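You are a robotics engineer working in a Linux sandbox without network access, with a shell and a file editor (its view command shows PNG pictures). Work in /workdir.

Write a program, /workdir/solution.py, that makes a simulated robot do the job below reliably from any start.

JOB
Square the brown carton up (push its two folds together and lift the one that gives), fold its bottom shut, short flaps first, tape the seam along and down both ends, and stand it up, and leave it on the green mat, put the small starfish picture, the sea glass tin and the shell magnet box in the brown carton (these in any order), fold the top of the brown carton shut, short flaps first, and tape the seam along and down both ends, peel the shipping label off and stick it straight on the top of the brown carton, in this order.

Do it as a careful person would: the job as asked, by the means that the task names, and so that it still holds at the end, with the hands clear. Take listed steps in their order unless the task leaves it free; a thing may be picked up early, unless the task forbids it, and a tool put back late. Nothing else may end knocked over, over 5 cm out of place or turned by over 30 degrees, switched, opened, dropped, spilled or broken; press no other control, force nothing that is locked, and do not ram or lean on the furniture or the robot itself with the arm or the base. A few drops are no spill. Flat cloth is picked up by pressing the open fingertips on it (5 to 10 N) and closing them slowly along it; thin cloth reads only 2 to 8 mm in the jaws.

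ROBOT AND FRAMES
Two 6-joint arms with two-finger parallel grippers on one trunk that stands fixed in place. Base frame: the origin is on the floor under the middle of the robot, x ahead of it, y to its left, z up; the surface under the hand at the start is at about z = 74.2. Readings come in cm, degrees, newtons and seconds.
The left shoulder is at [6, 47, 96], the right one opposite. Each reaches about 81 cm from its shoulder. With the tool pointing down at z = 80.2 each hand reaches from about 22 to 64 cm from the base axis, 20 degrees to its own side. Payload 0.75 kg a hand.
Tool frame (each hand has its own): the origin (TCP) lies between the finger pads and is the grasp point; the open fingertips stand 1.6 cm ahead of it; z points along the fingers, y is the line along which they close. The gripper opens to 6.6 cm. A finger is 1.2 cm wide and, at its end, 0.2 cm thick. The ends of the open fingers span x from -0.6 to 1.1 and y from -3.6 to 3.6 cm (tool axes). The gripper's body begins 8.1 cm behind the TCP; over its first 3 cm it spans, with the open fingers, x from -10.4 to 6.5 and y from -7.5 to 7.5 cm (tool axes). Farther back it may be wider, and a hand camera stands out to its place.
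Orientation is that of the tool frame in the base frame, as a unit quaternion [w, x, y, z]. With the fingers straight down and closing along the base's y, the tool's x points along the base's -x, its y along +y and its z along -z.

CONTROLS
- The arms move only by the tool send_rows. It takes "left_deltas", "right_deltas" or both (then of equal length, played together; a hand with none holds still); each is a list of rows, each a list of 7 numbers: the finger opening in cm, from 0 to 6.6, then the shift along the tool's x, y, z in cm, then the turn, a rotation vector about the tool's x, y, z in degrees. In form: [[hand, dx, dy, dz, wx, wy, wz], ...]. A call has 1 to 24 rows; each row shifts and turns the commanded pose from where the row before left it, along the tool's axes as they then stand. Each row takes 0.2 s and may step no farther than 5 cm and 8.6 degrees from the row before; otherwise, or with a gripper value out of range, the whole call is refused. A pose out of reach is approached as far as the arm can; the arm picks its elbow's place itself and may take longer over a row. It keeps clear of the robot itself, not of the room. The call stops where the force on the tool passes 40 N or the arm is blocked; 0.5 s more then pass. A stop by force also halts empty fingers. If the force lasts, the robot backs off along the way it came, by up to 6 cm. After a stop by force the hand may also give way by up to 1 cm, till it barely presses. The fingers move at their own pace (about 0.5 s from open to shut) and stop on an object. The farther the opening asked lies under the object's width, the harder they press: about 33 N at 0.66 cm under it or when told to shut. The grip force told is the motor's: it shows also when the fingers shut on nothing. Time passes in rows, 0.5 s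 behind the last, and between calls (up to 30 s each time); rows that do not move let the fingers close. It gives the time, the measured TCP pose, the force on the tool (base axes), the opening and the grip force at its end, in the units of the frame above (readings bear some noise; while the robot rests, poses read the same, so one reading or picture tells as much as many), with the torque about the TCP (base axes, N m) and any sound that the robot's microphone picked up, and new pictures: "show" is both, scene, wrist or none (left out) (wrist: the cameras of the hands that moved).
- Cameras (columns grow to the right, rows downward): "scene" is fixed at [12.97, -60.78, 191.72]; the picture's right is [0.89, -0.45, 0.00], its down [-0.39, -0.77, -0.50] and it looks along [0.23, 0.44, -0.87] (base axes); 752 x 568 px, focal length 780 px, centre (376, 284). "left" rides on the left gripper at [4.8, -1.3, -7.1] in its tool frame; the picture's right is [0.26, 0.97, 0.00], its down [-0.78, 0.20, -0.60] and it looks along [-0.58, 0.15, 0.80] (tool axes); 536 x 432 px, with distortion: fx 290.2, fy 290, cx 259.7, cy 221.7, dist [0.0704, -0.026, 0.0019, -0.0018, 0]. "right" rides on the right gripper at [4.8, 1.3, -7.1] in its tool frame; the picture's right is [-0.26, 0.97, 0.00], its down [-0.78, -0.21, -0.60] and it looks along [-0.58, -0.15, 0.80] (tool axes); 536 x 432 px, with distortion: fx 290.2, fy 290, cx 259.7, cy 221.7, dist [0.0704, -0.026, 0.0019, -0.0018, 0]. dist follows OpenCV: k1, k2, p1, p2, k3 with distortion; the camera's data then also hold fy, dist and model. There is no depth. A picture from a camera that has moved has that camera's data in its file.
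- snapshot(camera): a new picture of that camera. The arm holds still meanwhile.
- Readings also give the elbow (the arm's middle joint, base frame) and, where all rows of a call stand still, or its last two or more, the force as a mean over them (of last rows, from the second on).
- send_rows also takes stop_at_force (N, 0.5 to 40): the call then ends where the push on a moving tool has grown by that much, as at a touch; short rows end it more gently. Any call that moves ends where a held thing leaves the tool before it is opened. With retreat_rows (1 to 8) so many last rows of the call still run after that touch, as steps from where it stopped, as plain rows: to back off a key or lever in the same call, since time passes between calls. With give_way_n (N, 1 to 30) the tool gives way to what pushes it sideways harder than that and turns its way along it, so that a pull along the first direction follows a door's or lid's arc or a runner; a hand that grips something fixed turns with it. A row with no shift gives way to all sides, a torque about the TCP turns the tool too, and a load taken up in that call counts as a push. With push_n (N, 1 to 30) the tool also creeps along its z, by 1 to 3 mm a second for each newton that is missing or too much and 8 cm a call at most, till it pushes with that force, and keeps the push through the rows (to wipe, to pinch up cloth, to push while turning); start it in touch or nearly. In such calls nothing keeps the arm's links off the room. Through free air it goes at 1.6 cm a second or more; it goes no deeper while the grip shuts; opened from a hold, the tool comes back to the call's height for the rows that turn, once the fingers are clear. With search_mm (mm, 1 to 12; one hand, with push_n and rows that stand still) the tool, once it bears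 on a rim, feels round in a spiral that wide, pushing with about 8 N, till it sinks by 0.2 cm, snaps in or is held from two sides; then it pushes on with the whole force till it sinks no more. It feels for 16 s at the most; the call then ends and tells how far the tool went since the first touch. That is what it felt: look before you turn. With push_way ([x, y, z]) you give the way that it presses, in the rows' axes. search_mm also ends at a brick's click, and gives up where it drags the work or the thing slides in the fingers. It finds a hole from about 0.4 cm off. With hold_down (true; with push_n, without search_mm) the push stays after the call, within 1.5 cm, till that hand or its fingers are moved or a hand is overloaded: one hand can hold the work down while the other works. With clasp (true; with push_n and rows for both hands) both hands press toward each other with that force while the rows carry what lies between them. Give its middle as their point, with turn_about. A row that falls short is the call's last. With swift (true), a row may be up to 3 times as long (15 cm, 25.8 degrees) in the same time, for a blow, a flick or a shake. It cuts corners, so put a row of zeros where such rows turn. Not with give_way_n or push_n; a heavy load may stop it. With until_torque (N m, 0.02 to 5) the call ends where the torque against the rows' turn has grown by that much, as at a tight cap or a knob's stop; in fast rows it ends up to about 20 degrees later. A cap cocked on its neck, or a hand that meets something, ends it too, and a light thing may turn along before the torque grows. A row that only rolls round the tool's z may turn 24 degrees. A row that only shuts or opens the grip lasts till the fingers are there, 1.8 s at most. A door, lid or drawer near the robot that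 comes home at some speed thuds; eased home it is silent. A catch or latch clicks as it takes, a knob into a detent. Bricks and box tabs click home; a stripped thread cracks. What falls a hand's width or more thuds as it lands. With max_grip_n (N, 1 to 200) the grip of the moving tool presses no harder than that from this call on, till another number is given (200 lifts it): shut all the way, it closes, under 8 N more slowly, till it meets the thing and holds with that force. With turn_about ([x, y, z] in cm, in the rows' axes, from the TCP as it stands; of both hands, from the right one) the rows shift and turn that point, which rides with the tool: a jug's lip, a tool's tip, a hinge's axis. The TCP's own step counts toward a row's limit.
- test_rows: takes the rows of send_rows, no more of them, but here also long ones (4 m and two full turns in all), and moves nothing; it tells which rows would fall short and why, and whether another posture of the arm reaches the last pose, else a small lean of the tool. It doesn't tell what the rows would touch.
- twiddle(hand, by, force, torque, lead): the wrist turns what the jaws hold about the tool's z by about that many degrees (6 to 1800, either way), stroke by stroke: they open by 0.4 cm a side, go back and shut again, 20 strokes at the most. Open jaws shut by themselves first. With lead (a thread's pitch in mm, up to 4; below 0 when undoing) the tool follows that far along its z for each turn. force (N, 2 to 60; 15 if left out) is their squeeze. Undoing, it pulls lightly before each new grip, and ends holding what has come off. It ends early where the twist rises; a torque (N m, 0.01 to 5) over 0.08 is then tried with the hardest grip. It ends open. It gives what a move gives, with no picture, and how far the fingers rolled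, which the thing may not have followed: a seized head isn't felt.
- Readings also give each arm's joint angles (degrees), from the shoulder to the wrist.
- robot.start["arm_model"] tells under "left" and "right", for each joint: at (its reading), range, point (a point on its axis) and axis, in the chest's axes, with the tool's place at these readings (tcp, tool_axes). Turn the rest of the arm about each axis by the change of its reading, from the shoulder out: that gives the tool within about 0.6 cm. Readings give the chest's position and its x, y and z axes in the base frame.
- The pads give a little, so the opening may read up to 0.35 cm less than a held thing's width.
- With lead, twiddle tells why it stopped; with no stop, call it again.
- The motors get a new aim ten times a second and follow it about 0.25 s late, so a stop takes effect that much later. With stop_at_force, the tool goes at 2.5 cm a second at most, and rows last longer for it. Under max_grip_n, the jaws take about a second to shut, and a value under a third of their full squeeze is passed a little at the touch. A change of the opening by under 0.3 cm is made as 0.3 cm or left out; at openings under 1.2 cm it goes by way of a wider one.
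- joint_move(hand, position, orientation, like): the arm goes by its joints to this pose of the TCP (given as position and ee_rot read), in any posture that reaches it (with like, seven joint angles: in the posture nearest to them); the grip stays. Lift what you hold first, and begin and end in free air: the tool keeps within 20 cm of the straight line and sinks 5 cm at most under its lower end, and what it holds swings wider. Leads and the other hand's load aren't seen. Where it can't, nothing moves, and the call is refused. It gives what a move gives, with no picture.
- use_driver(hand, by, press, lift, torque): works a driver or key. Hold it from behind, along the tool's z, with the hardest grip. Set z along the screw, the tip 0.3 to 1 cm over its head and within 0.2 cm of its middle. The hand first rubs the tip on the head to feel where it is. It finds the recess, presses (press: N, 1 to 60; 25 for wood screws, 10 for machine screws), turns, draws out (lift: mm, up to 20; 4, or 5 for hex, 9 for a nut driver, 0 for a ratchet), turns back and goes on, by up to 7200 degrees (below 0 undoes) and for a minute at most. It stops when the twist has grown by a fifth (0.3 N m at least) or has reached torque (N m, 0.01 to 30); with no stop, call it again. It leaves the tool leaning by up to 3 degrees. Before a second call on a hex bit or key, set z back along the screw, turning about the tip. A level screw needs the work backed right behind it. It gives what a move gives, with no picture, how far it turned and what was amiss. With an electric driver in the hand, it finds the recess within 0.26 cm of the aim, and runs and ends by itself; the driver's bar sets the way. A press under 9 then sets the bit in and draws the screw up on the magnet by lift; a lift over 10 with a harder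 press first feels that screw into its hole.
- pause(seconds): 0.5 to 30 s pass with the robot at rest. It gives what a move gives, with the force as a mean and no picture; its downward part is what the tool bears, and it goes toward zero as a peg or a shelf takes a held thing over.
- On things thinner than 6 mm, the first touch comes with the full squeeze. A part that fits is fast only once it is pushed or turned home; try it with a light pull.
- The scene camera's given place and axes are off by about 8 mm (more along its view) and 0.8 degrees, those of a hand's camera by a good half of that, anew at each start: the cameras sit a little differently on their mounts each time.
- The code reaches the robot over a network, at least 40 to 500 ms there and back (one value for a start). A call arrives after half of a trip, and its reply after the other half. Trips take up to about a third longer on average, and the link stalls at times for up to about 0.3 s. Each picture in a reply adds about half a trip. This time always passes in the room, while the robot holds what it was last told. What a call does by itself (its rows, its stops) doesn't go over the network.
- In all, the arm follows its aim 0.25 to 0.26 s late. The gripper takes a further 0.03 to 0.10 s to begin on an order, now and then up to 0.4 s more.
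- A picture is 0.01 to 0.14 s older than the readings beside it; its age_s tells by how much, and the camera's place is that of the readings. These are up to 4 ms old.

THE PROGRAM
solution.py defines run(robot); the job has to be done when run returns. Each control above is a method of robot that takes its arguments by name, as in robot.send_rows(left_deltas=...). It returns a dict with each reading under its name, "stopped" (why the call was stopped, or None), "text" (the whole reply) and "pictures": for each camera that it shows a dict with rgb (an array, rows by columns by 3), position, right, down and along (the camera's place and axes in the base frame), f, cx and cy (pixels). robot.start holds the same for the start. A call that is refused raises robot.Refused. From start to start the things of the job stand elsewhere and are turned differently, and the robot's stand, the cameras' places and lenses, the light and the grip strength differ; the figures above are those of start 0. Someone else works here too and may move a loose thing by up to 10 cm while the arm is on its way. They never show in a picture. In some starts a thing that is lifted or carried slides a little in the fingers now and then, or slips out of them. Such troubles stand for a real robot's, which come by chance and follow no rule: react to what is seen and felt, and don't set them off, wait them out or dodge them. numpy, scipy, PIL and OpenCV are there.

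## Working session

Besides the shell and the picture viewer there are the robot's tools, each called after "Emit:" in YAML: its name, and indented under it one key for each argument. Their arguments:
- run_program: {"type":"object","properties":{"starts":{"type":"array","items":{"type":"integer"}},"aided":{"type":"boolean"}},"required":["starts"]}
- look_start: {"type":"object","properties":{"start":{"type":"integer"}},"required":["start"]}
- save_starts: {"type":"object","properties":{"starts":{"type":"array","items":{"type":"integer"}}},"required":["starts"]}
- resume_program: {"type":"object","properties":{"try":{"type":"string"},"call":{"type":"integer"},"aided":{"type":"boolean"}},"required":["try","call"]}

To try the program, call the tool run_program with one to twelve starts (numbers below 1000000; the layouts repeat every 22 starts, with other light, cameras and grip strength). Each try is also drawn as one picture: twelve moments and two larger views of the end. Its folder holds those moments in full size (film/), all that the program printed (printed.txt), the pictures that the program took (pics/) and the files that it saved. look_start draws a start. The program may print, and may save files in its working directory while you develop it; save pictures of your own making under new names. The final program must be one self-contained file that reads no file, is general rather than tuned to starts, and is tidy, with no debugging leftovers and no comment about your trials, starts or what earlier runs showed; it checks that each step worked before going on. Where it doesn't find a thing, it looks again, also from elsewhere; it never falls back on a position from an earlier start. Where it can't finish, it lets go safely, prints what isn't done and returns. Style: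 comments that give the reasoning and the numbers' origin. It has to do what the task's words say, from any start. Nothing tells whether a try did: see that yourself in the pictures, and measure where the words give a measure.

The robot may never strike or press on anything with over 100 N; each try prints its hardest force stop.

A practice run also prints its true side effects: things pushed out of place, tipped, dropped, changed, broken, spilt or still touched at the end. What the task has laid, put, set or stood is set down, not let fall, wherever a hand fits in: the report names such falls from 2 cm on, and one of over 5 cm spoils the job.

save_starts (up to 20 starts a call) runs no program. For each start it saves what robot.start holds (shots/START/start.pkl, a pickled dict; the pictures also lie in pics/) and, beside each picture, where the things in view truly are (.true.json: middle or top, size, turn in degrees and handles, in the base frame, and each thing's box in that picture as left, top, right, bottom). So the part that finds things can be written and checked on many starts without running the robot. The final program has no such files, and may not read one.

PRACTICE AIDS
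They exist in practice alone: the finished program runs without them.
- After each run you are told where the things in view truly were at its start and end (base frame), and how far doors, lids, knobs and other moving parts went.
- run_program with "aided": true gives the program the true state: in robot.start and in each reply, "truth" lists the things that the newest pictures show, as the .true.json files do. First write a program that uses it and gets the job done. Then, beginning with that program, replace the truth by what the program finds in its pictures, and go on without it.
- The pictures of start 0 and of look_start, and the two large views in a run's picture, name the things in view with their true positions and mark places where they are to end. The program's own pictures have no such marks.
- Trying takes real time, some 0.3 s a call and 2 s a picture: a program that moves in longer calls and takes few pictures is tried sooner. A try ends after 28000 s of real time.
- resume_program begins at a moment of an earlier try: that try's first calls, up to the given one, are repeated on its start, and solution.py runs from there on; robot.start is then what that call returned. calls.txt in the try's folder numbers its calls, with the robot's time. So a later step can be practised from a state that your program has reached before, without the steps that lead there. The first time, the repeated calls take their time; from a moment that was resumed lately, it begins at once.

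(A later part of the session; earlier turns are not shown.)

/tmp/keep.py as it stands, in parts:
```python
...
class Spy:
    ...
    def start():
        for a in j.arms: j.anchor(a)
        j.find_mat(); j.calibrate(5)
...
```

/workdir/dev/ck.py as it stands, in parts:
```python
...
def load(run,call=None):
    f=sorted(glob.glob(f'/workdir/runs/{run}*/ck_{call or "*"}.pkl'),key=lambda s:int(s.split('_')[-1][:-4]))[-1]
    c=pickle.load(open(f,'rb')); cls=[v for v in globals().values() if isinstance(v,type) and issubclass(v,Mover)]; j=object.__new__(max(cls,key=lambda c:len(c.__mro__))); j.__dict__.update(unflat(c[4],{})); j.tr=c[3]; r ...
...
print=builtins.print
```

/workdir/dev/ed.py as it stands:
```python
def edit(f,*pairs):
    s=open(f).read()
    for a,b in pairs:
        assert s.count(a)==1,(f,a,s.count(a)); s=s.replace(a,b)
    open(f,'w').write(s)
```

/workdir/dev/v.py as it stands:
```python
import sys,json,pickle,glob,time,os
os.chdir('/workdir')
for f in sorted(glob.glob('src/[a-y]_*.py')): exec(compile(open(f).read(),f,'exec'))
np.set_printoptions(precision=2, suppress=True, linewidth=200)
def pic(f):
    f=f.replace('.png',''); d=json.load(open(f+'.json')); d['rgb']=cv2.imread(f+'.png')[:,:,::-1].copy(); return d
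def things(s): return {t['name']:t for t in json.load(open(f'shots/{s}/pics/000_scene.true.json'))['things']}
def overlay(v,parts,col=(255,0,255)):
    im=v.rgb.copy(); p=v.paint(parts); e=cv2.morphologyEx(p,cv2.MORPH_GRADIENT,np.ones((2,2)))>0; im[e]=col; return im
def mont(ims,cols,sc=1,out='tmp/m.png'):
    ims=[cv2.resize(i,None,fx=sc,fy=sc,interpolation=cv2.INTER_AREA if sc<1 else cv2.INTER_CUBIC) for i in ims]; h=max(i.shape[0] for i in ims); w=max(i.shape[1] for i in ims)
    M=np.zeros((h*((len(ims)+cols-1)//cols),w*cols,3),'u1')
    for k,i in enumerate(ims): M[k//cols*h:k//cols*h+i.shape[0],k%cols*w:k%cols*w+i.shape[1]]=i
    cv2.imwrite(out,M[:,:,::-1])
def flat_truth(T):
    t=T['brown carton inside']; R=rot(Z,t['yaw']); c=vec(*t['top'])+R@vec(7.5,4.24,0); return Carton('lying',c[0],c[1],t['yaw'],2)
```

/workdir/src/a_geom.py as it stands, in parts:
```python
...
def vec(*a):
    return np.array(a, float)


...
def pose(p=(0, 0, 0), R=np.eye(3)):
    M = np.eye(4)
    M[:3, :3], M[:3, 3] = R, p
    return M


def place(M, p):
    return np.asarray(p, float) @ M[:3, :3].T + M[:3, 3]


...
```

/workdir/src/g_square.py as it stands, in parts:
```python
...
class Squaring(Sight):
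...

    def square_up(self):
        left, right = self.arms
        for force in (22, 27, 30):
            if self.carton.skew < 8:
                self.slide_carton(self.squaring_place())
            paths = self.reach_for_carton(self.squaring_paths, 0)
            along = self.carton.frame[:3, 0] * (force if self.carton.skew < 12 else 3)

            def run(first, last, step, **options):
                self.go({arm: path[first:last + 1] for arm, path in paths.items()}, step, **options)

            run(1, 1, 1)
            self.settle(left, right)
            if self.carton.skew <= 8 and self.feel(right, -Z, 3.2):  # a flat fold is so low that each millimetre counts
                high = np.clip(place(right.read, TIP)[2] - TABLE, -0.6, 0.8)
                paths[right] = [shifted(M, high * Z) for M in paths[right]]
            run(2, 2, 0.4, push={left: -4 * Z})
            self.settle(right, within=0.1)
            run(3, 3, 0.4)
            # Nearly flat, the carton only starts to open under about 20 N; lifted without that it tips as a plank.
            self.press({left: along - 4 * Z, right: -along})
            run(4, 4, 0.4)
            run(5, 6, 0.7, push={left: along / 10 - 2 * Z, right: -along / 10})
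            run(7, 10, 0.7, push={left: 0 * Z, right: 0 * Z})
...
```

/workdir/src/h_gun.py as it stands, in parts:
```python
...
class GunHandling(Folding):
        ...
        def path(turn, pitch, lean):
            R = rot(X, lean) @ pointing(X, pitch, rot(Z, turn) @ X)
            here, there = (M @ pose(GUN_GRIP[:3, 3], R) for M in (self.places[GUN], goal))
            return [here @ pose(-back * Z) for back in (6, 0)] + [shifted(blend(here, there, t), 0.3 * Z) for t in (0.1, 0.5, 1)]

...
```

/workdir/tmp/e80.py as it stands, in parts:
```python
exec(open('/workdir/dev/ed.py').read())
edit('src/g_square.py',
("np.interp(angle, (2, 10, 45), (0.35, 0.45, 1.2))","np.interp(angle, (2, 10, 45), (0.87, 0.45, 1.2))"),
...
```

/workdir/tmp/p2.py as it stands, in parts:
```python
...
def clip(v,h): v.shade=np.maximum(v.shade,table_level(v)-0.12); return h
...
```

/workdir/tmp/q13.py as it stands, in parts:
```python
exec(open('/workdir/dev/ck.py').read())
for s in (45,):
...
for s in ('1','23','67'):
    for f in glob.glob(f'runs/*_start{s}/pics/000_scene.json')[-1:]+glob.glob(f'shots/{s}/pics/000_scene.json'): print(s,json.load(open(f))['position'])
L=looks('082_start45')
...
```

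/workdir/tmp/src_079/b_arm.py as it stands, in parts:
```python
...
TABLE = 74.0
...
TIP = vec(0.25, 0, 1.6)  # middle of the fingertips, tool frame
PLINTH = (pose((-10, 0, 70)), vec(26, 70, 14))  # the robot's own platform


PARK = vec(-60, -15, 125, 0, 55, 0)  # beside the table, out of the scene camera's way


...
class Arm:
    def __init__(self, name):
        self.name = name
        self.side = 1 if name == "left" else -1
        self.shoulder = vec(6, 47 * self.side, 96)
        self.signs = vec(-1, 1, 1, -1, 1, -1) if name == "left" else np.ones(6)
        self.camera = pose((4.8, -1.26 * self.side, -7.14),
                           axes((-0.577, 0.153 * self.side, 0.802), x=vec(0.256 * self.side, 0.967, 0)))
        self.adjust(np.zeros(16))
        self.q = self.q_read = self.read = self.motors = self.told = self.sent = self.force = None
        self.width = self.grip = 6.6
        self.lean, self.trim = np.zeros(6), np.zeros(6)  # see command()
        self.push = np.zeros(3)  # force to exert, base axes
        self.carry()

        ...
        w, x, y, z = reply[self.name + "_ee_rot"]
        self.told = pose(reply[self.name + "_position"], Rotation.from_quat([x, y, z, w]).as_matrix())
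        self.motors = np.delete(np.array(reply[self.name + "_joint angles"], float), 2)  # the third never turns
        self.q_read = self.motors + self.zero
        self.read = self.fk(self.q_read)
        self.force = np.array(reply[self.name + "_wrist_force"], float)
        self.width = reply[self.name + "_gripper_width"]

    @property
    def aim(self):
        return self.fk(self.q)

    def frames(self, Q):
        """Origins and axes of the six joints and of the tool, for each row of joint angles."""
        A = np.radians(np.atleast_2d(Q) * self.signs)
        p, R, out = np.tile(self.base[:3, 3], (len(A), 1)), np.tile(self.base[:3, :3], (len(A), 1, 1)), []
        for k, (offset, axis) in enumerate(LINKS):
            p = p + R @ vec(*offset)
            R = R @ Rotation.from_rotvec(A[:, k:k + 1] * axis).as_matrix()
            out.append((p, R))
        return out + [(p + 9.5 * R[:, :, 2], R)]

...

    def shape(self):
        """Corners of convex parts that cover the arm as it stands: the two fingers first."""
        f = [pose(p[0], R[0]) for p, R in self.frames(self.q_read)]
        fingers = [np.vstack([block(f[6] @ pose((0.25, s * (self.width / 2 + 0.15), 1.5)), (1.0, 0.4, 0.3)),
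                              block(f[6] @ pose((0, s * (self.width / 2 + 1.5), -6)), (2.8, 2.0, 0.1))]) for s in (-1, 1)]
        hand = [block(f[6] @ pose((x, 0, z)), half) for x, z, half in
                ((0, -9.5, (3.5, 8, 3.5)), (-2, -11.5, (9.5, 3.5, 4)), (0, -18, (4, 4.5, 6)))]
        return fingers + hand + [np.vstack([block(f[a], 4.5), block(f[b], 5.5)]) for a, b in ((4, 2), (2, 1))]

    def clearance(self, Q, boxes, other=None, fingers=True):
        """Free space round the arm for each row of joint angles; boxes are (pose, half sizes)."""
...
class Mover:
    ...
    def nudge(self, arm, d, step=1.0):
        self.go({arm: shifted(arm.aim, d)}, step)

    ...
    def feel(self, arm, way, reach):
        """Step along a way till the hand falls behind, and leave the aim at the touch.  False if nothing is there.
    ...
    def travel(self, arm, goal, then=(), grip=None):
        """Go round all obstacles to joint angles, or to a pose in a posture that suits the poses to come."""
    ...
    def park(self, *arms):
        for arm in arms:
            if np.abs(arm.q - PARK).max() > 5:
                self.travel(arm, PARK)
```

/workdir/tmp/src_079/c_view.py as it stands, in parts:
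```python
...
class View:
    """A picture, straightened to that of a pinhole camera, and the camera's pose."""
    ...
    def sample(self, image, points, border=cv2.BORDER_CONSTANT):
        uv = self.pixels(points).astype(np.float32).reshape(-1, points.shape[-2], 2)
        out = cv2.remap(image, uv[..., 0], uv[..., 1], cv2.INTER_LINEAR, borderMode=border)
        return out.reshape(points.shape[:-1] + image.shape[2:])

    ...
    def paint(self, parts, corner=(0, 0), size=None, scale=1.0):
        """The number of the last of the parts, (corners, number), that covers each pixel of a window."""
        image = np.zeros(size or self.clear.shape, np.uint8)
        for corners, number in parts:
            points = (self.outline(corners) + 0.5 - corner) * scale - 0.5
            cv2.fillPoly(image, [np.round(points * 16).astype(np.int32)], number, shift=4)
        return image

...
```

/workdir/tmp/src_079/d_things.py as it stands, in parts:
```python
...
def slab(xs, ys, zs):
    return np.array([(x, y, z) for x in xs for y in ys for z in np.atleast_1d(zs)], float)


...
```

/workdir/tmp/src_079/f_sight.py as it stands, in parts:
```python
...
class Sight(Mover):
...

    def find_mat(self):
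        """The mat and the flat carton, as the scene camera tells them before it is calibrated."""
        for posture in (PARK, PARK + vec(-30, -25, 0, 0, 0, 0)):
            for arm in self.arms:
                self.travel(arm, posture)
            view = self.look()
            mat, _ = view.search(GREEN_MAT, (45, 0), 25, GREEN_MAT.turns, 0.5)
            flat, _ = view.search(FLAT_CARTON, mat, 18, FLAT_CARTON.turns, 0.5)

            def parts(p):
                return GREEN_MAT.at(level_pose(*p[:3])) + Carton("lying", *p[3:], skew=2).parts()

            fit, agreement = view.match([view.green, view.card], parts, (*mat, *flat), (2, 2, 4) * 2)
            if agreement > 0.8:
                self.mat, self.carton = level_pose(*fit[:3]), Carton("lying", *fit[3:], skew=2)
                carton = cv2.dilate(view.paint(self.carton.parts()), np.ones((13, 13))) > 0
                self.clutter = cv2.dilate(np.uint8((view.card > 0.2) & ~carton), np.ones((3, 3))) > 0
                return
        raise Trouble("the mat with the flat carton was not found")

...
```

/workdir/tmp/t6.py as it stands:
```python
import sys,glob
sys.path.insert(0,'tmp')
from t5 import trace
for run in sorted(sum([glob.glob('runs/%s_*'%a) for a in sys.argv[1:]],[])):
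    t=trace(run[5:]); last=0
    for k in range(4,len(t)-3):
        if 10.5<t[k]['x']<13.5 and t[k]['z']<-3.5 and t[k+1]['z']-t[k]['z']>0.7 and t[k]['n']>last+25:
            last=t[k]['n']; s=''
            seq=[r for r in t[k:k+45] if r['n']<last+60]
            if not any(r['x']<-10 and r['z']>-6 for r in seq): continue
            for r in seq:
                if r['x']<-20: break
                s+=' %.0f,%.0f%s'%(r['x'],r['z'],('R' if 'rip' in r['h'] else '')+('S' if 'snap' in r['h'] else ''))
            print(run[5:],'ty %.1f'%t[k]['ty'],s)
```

View /workdir/tmp/m.png

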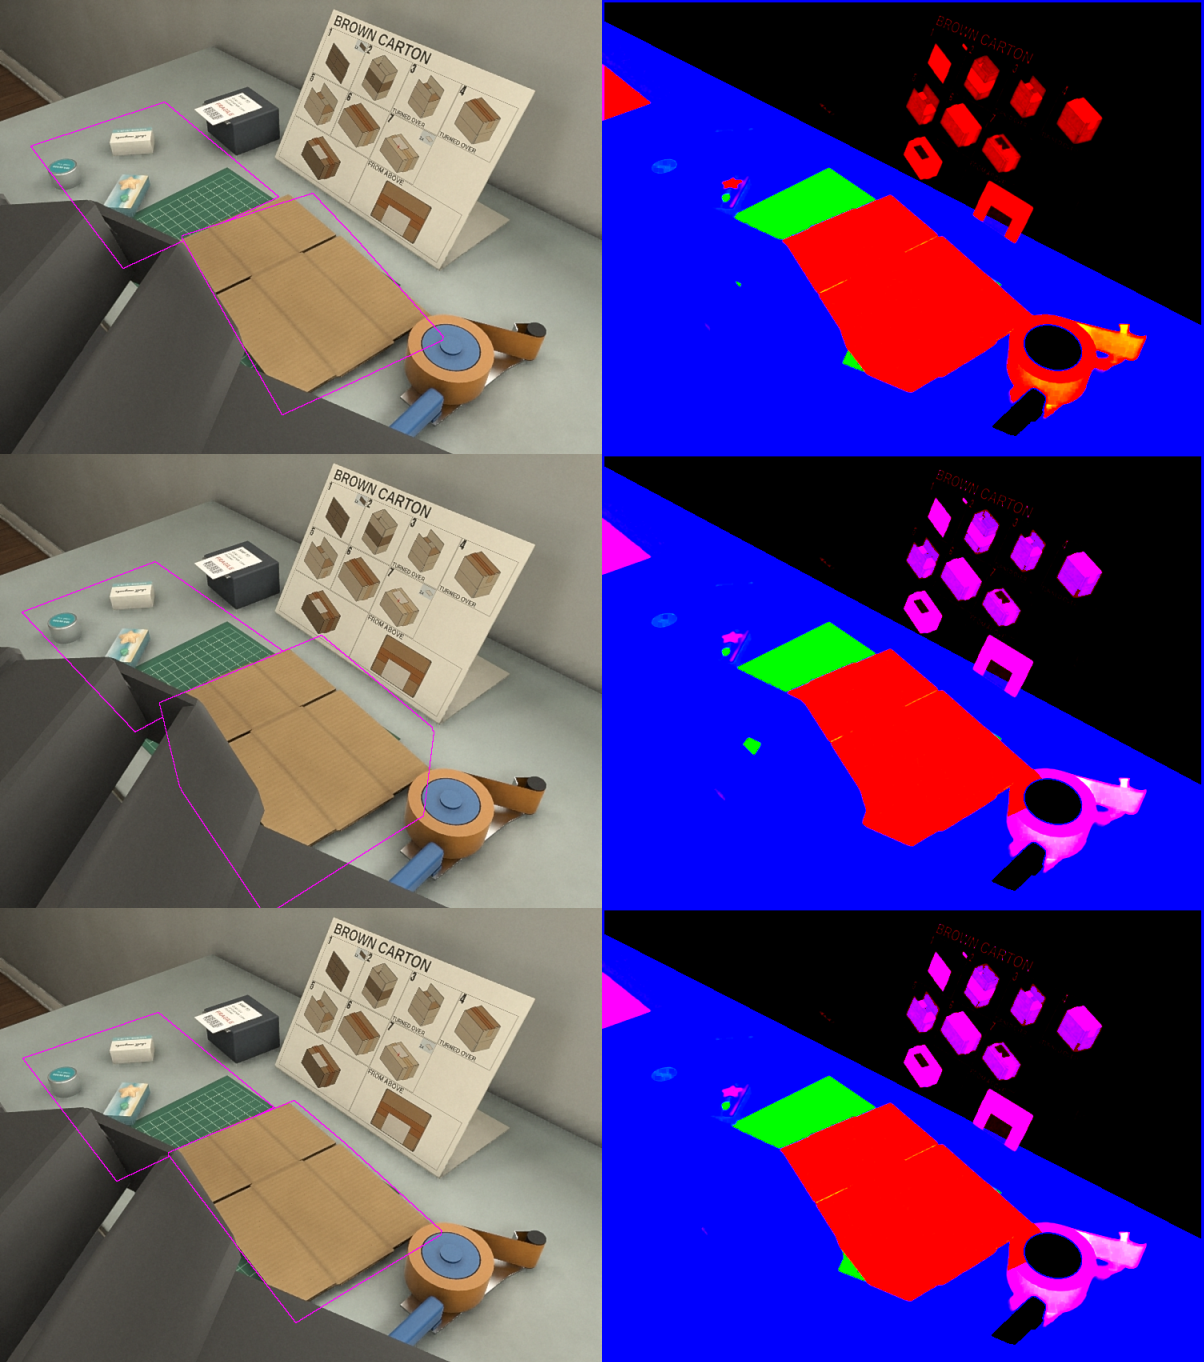

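```bash
cd /workdir; cat > tmp/q14.py <<'E'
exec(open('/workdir/dev/ck.py').read())
cams={}
for f in glob.glob('runs/*_start*/pics/000_scene.json')+glob.glob('shots/*/pics/000_scene.json'):
    s=int(f.split('/')[1].split('start')[-1])
    d=json.load(open(f))
    if s not in cams: cams[s]=(f,d)
P=np.array([d['position'] for f,d in cams.values()]); print(len(P),P.min(0),P.max(0)); 
R=Arm('right'); Lf=Arm('left')
W=slab(range(24,63,2),range(-30,25,2),(74,))
cands=[PARK,vec(-90,15,125,0,40,0),vec(-80,30,110,0,35,0),vec(-90,40,110,0,20,0),vec(-60,35,90,0,40,0)]
for q in cands: R.q_read=q; f=R.frames(q); print(q,'elbow',f[2][0][0],'wrist',f[4][0][0],'tcp',f[6][0][0],R.clearance(q[None],[(pose((55, 0, TABLE)), vec(38, 70, 6))]))
for s,(f,d) in sorted(cams.items(),key=lambda t:t[1][1]['position'][2]):
    v=View(pic(f.replace('.json',''))); out=[]
    for q in cands:
        R.q_read=q; R.width=6.6; m=np.float32(v.paint([(c,1) for c in R.shape()])); out.append(v.sample(m,W[None]).mean())
    print(s,np.round(d['position']),np.round(out,2))
E
python3 tmp/q14.py; grep -n 'PARK' src/*.py
```

```text
71 [ -64.5 -145.5  134.5] [ 35.8  94.2 227.1]
[-60. -15. 125.   0.  55.   0.] elbow [  5.  -45.3 126.5] wrist [ 19.1 -69.7 116.3] tcp [ 21.7 -74.2  97. ] [10.9]
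[-90.  15. 125.   0.  40.   0.] elbow [  6.  -60.6 123.4] wrist [  6.  -79.8 100.4] tcp [  6.  -79.8  80.4] [4.7]
[-80.  30. 110.   0.  35.   0.] elbow [  9.5 -66.9 119. ] wrist [ 12.9 -85.9  96. ] tcp [ 13.2 -87.6  76.1] [0.4]
[-90.  40. 110.   0.  20.   0.] elbow [  6.  -70.9 115.1] wrist [  6.  -85.9  89.1] tcp [  6.  -89.4  69.4] [-6.3]
[-60.  35.  90.   0.  40.   0.] elbow [ 17.1 -66.2 117.1] wrist [ 29.3 -87.4  99.9] tcp [ 31.9 -91.9  80.6] [4.9]
37 [ 22. -68. 134.] [0. 0. 0. 0. 0.]
14 [ 36. -71. 136.] [0. 0. 0. 0. 0.]
7 [ 24. -71. 137.] [0. 0. 0. 0. 0.]
25 [ 31. -66. 138.] [0. 0. 0. 0. 0.]
45 [  6. -58. 138.] [1. 0. 0. 0. 0.]
36 [ 31. -69. 138.] [0. 0. 0. 0. 0.]
44 [ 25.  79. 138.] [0. 0. 0. 0. 0.]
80 [ 25. -67. 139.] [0. 0. 0. 0. 0.]
16 [ 13.  68. 139.] [0. 0. 0. 0. 0.]
47 [ 30. -63. 141.] [0. 0. 0. 0. 0.]
51 [ 26. -69. 142.] [0. 0. 0. 0. 0.]
74 [ 22. -63. 142.] [0. 0. 0. 0. 0.]
84 [ 20. -58. 143.] [0. 0. 0. 0. 0.]
12 [ 14.  72. 144.] [0. 0. 0. 0. 0.]
73 [ 21.  73. 145.] [0. 0. 0. 0. 0.]
49 [ 15.  78. 146.] [0. 0. 0. 0. 0.]
67 [ 22. -58. 147.] [0. 0. 0. 0. 0.]
72 [ 18. -60. 147.] [0. 0. 0. 0. 0.]
78 [ 26.  73. 148.] [0. 0. 0. 0. 0.]
19 [ 22. -60. 148.] [0. 0. 0. 0. 0.]
2 [ 20. -57. 149.] [0. 0. 0. 0. 0.]
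39 [ 32. -62. 150.] [0. 0. 0. 0. 0.]
23 [ 18. -54. 150.] [0. 0. 0. 0. 0.]
53 [ 29. -66. 153.] [0. 0. 0. 0. 0.]
3 [ 32. -50. 155.] [0. 0. 0. 0. 0.]
75 [ 15. -62. 155.] [0. 0. 0. 0. 0.]
27 [-11. -33. 156.] [0. 0. 0. 0. 0.]
71 [ 14.  67. 157.] [0. 0. 0. 0. 0.]
4 [ 26. -40. 157.] [0. 0. 0. 0. 0.]
77 [ 21. -54. 158.] [0. 0. 0. 0. 0.]
11 [ 29. -56. 158.] [0. 0. 0. 0. 0.]
8 [ 25. -48. 158.] [0. 0. 0. 0. 0.]
40 [  5. -37. 158.] [0. 0. 0. 0. 0.]
56 [ 14. -41. 159.] [0. 0. 0. 0. 0.]
48 [ 26. -38. 159.] [0. 0. 0. 0. 0.]
18 [ 22. -43. 159.] [0. 0. 0. 0. 0.]
55 [ 21. -50. 161.] [0. 0. 0. 0. 0.]
41 [ 16. -44. 162.] [0. 0. 0. 0. 0.]
57 [  8.  61. 162.] [0. 0. 0. 0. 0.]
35 [  3.  54. 164.] [0. 0. 0. 0. 0.]
9 [ 17. -51. 166.] [0. 0. 0. 0. 0.]
38 [ 21. -81. 170.] [0. 0. 0. 0. 0.]
46 [-34. -56. 171.] [0.2 0.  0.  0.  0. ]
82 [ 22. -80. 171.] [0. 0. 0. 0. 0.]
29 [ 27. -12. 178.] [0. 0. 0. 0. 0.]
54 [  6. -73. 182.] [0. 0. 0. 0. 0.]
1 [  4. -66. 182.] [0. 0. 0. 0. 0.]
79 [-29.  69. 183.] [0. 0. 0. 0. 0.]
70 [  3. -57. 183.] [0. 0. 0. 0. 0.]
17 [ 10. -71. 184.] [0. 0. 0. 0. 0.]
15 [ -3.  59. 185.] [0. 0. 0. 0. 0.]
30 [ 12. -67. 186.] [0. 0. 0. 0. 0.]
22 [ -2.  74. 186.] [0. 0. 0. 0. 0.]
31 [  9. -79. 186.] [0. 0. 0. 0. 0.]
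34 [  6. -61. 186.] [0. 0. 0. 0. 0.]
6 [ 13.  84. 187.] [0. 0. 0. 0. 0.]
68 [ 11. -65. 188.] [0. 0. 0. 0. 0.]
50 [-64. -76. 190.] [0.2 0.  0.  0.  0. ]
0 [ 13. -61. 192.] [0. 0. 0. 0. 0.]
32 [  6. -60. 192.] [0. 0. 0. 0. 0.]
76 [ 12. -61. 193.] [0. 0. 0. 0. 0.]
28 [-40.  94. 208.] [0. 0. 0. 0. 0.]
81 [-15.  88. 211.] [0. 0. 0. 0. 0.]
26 [ -4. -78. 217.] [0. 0. 0. 0. 0.]
13 [-35.  94. 217.] [0. 0. 0. 0. 0.]
69 [ -35. -146.  217.] [0.6 0.2 0.1 0.  0.2]
66 [-18.  86. 222.] [0. 0. 0. 0. 0.]
10 [-27.  82. 223.] [0. 0. 0. 0. 0.]
5 [-25.  88. 223.] [0. 0. 0. 0. 0.]
83 [  2. -83. 224.] [0. 0. 0. 0. 0.]
33 [-30.  80. 227.] [0. 0. 0. 0. 0.]
src/b_arm.py:15:PARK = vec(-60, -15, 125, 0, 55, 0)  # beside the table, out of the scene camera's way
src/b_arm.py:417:            if np.abs(arm.q - PARK).max() > 5:
src/b_arm.py:418:                self.travel(arm, PARK)
src/f_sight.py:46:        for posture in (PARK, PARK + vec(-30, -25, 0, 0, 0, 0)):
src/l_job.py:67:            if np.abs(arm.q - PARK).max() > 5:
```

```bash
cd /workdir; cat > tmp/q15.py <<'E'
exec(open('/workdir/dev/ck.py').read())
cams={}
for f in glob.glob('runs/*_start*/pics/000_scene.json')+glob.glob('shots/*/pics/000_scene.json'):
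    s=int(f.split('/')[1].split('start')[-1]); cams.setdefault(s,f)
A=[Arm('left'),Arm('right')]
W=slab(range(24,63,2),range(-30,31,2),(74,))
cands=[PARK,vec(-90,20,100,0,45,0),vec(-125,20,100,0,45,0),vec(-100,45,60,0,60,0),vec(-45,35,75,0,55,0),vec(-150,20,100,0,45,0)]
R=A[1]
for q in cands: f=R.frames(q); print(q,'elbow',f[2][0][0],'wrist',f[4][0][0],'tcp',f[6][0][0],R.clearance(q[None],[(pose((55, 0, TABLE)), vec(38, 70, 6))]))
for s,f in cams.items():
    v=View(pic(f.replace('.json','')))
    for R in A:
        out=[]
        for q in cands:
            R.q_read=q; m=np.float32(v.paint([(c,1) for c in R.shape()])); out.append(v.sample(m,W[None]).mean())
        if max(out)>0.005: builtins.print(s,R.name,np.round(v.pose[:3,3]),' '.join('%.2f'%x for x in out))
E
python3 tmp/q15.py; python3 tmp/t6.py 082
```

```text
[-60. -15. 125.   0.  55.   0.] elbow [  5.  -45.3 126.5] wrist [ 19.1 -69.7 116.3] tcp [ 21.7 -74.2  97. ] [10.9]
[-90.  20. 100.   0.  45.   0.] elbow [  6.  -62.9 122.1] wrist [  6.  -88.9 107.1] tcp [  6.  -94.1  87.8] [12.1]
[-125.   20.  100.    0.   45.    0.] elbow [ -3.1 -60.  122.1] wrist [-18.  -81.3 107.1] tcp [-21.  -85.5  87.8] [12.1]
[-100.   45.   60.    0.   60.    0.] elbow [  1.6 -72.1 113. ] wrist [  -3.5 -100.6  105.2] tcp [  -4.4 -105.7   85.9] [10.2]
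[-45.  35.  75.   0.  55.   0.] elbow [ 21.6 -62.6 117.1] wrist [ 41.6 -82.6 106.9] tcp [ 45.2 -86.2  87.6] [11.8]
[-150.   20.  100.    0.   45.    0.] elbow [ -7.8 -54.9 122.1] wrist [-30.3 -67.9 107.1] tcp [-34.8 -70.5  87.8] [2.1]
13 left [-35.  94. 217.] 0.22 0.00 0.00 0.00 0.00 0.00
12 left [ 14.  72. 144.] 0.08 0.00 0.00 0.00 0.12 0.00
7 right [ 24. -71. 137.] 0.00 0.00 0.00 0.00 0.08 0.00
10 left [-27.  82. 223.] 0.09 0.00 0.00 0.00 0.00 0.00
49 left [ 15.  78. 146.] 0.08 0.00 0.00 0.00 0.19 0.00
44 left [ 25.  79. 138.] 0.00 0.00 0.00 0.00 0.24 0.00
15 left [ -3.  59. 185.] 0.01 0.00 0.00 0.00 0.00 0.00
46 right [-34. -56. 171.] 0.17 0.00 0.00 0.00 0.00 0.00
35 left [  3.  54. 164.] 0.01 0.00 0.00 0.00 0.00 0.00
37 right [ 22. -68. 134.] 0.00 0.00 0.00 0.00 0.17 0.00
50 right [-64. -76. 190.] 0.22 0.00 0.00 0.00 0.00 0.03
28 left [-40.  94. 208.] 0.34 0.00 0.00 0.00 0.01 0.00
45 right [  6. -58. 138.] 1.00 0.00 0.00 0.00 0.00 0.00
33 left [-30.  80. 227.] 0.08 0.00 0.00 0.00 0.00 0.00
5 left [-25.  88. 223.] 0.11 0.00 0.00 0.00 0.00 0.00
22 left [ -2.  74. 186.] 0.03 0.00 0.00 0.00 0.00 0.00
69 right [ -35. -146.  217.] 0.59 0.15 0.01 0.01 0.27 0.00
79 left [-29.  69. 183.] 0.28 0.00 0.00 0.00 0.00 0.00
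81 left [-15.  88. 211.] 0.09 0.00 0.00 0.00 0.00 0.00
66 left [-18.  86. 222.] 0.06 0.00 0.00 0.00 0.00 0.00
16 left [ 13.  68. 139.] 0.26 0.00 0.00 0.00 0.12 0.00
73 left [ 21.  73. 145.] 0.00 0.00 0.00 0.00 0.06 0.00
082_start35 ty -0.7  12,-4R 12,-3R 12,-3 12,-0R 12,1 13,3 10,3 10,1R 5,1R 5,1 -0,1R -0,1 0,88 -6,88R -6,88 -9,88R -12,87 -12,86 -13,86 -14,86 -13,85 -12,85 -12,85 -12,85 -12,85R -12,82R -13,82 -19,82
082_start35 ty -0.7  12,-4R 12,-3R 12,-3 12,1 13,4 10,3 10,3 10,1R 5,1R 4,1 -0,1R -1,1 0,80R -5,80R -5,80 -9,80R -12,80 -12,79R -13,78 -13,78 -13,78 -13,78 -13,78 -12,78 -13,78 -13,76 -13,78 -12,78 -14,74RS -19,75
082_start37 ty -0.2  13,-4 12,-3R 12,-3 12,-3 12,-1R 12,1R 12,3 10,3 9,3 10,1R 4,1R 4,1R 4,1 -1,1R -1,1 -0,1 -6,1R -6,1 -10,1R -12,0 -12,-1R -13,-1 -14,-1 -13,-1 -13,-1 -12,-1 -12,-1 -12,-1 -12,-1 -12,-5R -13,-5 -19,-5
082_start37 ty -0.4  12,-4 12,-3 12,-3 11,-1RS 12,3R 11,5 9,3 9,3 10,2R 4,1R 4,1 -1,1R -1,1 -1,80 -6,80R -6,80 -10,80R -12,80 -13,79R -14,78 -13,78 -13,78 -13,78 -13,78 -12,78 -12,78 -12,75R -14,74RS -19,74
082_start49 ty -0.5  12,-4R 12,-3R 12,-3 12,-0R 11,1R 13,3 10,3 10,3 10,1 4,1R 4,1 5,1 -0,1R -0,1 0,87 -5,88R -5,87 -9,88R -11,88 -12,86 -13,85 -13,85 -13,86 -12,85 -12,86 -12,86R -12,86 -12,82R -13,82 -19,82
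082_start49 ty -1.1  12,-5 12,-3RS 12,-3 12,-3 12,-1R 12,2R 12,4 10,3 9,3 10,1R 4,1R 4,1 -0,1R -0,1 0,1 -5,1R -5,1 -9,1R -11,1 -12,-0R -13,-1 -13,-1 -13,-1 -12,-1 -12,-1 -12,-1 -13,-5RS -19,-5
082_start51 ty -0.5  13,-5 12,-3R 12,-3 12,-1R 12,1 13,3R 11,3 10,3 10,1 4,1R -1,1R -1,1 -0,1 -6,1R -6,1 -10,1R -12,1 -13,-0R -14,-1 -14,-1 -13,-1 -13,-1 -12,-1 -13,-1 -12,-1 -12,-1 -12,-4R -13,-5 -19,-5
082_start51 ty 0.6  12,-5R 12,-3RS 12,-3 12,-3 12,-1R 12,1 12,3 10,3 10,3 10,1R 3,1R 3,1 -1,1R -1,1 -1,80 -6,80R -6,80 -10,80R -12,80 -13,79R -14,78 -14,78 -13,78 -13,78 -13,78 -12,78 -13,78 -12,78 -12,75R -14,74RS -19,74
```

```bash
cd /workdir; python3 - <<'E'
import sys; sys.path.insert(0,'dev')
from ed import edit
edit('src/b_arm.py',
('''PLINTH = (pose((-10, 0, 70)), vec(26, 70, 14))  # the robot's own platform


PARK = vec(-60, -15, 125, 0, 55, 0)  # beside the table, out of the scene camera's way
''','''PLINTH = (pose((-10, 0, 70)), vec(26, 70, 14))  # the robot's own platform
RESTS = [vec(-60, -15, 125, 0, 55, 0), vec(-90, 20, 100, 0, 45, 0), vec(-125, 20, 100, 0, 45, 0)]  # beside the table
'''),
('''        self.width = self.grip = 6.6
''','''        self.width = self.grip = 6.6
        self.rest = RESTS[0]
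'''),
('''    def frames(self, Q):''','''    @property
    def parked(self):
        return np.abs(self.q - self.rest).max() <= 5

    def frames(self, Q):'''),
('''    def shape(self):
        """Corners of convex parts that cover the arm as it stands: the two fingers first."""
        f = [pose(p[0], R[0]) for p, R in self.frames(self.q_read)]
''','''    def shape(self, q=None):
        """Corners of convex parts that cover the arm, at q or as it stands: the two fingers first."""
        f = [pose(p[0], R[0]) for p, R in self.frames(self.q_read if q is None else q)]
'''),
('''            if np.abs(arm.q - PARK).max() > 5:
                self.travel(arm, PARK)
''','''            if not arm.parked:
                self.travel(arm, arm.rest)
'''))
edit('src/l_job.py',('if np.abs(arm.q - PARK).max() > 5:','if not arm.parked:'))
edit('src/f_sight.py',
('''    def find_mat(self):
        """The mat and the flat carton, as the scene camera tells them before it is calibrated."""
        for posture in (PARK, PARK + vec(-30, -25, 0, 0, 0, 0)):
            for arm in self.arms:
                self.travel(arm, posture)
''','''    def rests(self, arm):
        """An arm's resting postures; those that hide over 30 % of the work from the scene camera come last."""
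        view, work = View(self.robot.start["pictures"]["scene"]), slab(range(24, 63, 2), range(-30, 31, 2), TABLE)

        def hidden(q):
            return view.sample(view.paint([(corners, 1) for corners in arm.shape(q)]), work[None]).mean()

        return sorted(RESTS, key=lambda q: max(hidden(q), 0.3))

    def find_mat(self):
        """The mat and the flat carton, as the scene camera tells them before it is calibrated."""
        for choice in range(len(RESTS)):
            for arm in self.arms:
                arm.rest = self.rests(arm)[choice]
                self.park(arm)
'''))
edit('src/g_square.py',
('''    def square_up(self):
''','''    def table_height(self, arm):
        """Lower the fingertip till it touches.  The arm is so stiff that way that each step is worth 15 N."""
        free = arm.force[2]
        for height in TABLE + np.arange(0.7, -0.9, -0.15):
            self.nudge(arm, (height - place(arm.aim, TIP)[2]) * Z, 0.3)
            if arm.force[2] > free + 5:
                break
        return place(arm.read, TIP)[2]

    def square_up(self):
'''),
('''            if self.carton.skew <= 8 and self.feel(right, -Z, 3.2):  # a flat fold is so low that each millimetre counts
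                high = np.clip(place(right.read, TIP)[2] - TABLE, -0.6, 0.8)
''','''            if self.carton.skew <= 8:  # a flat fold is so low that each millimetre counts
                high = min(self.table_height(right) - TABLE, 0.6)
'''))
E
grep -n 'PARK' dev/*.py | cut -c1-140; U="'stand'" D=2 C=-3 dev/dr.sh 0 69 2>&1 | tail; dev/set.sh None "'stand'" False
```

```text
dev/e7.py:6:    bx=[(C@T([2.6,0,7.4]),V(13.8,12.2,7.5))]; travel(b,'right',PARK['right'],boxes=bx)
dev/e7.py:24:    travel(b,'left',PARK['left'],boxes=[(end,V(13.8,12.2,7.5))],show='scene')
dev/lib.py:244:PARK={'left':V(5,-25,110,0,80,0),'right':V(-5,-25,110,0,80,0)}
dev/x0.py:1:PARK=vec(-60,-15,125,0,55,0)
dev/x0.py:28:    j.boxes=[(C@pose([2.6,0,7.4]),vec(13.8,12.2,7.5))]; j.travel(R,PARK)
dev/x0.py:38:    j.boxes=[(end,vec(13.8,12.2,7.5))]; j.travel(L,PARK); snap(j); ckpt(j,'flip')
dev/x2.py:16:    j.travel(R,PARK); j.travel(L,PARK); snap(j); ckpt(j,'short')
dev/x3.py:9:    j.travel(R,PARK)
dev/x5.py:5:    j.travel(R,PARK); j.travel(L,PARK); snap(j)
dev/x5.py:8:    D=axes(-Z,x=-X); j.travel(R,tip_at(c+Z*3,D),grip=0,then=[tip_at(vec(36,-48,75),D)]); j.go({R:tip_at(c,D)},push={R:-Z*8}); j.
dev/x5.py:30:        j.travel(a,PARK)
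Trouble on the way to survey: '69'.
Trouble on the way to survey: '69'.
Trouble on the way to survey: '69'.
69 1s cpu == survey call 5 t 12 tw 
     TROUBLE find_things survey spots search spot KeyError '69'
     TROUBLE find_things survey spots search spot KeyError '69'
     TROUBLE find_things survey spots search spot KeyError '69'
     GAVE UP survey
0 1s cpu == stand call 48 t 116 tw 
```

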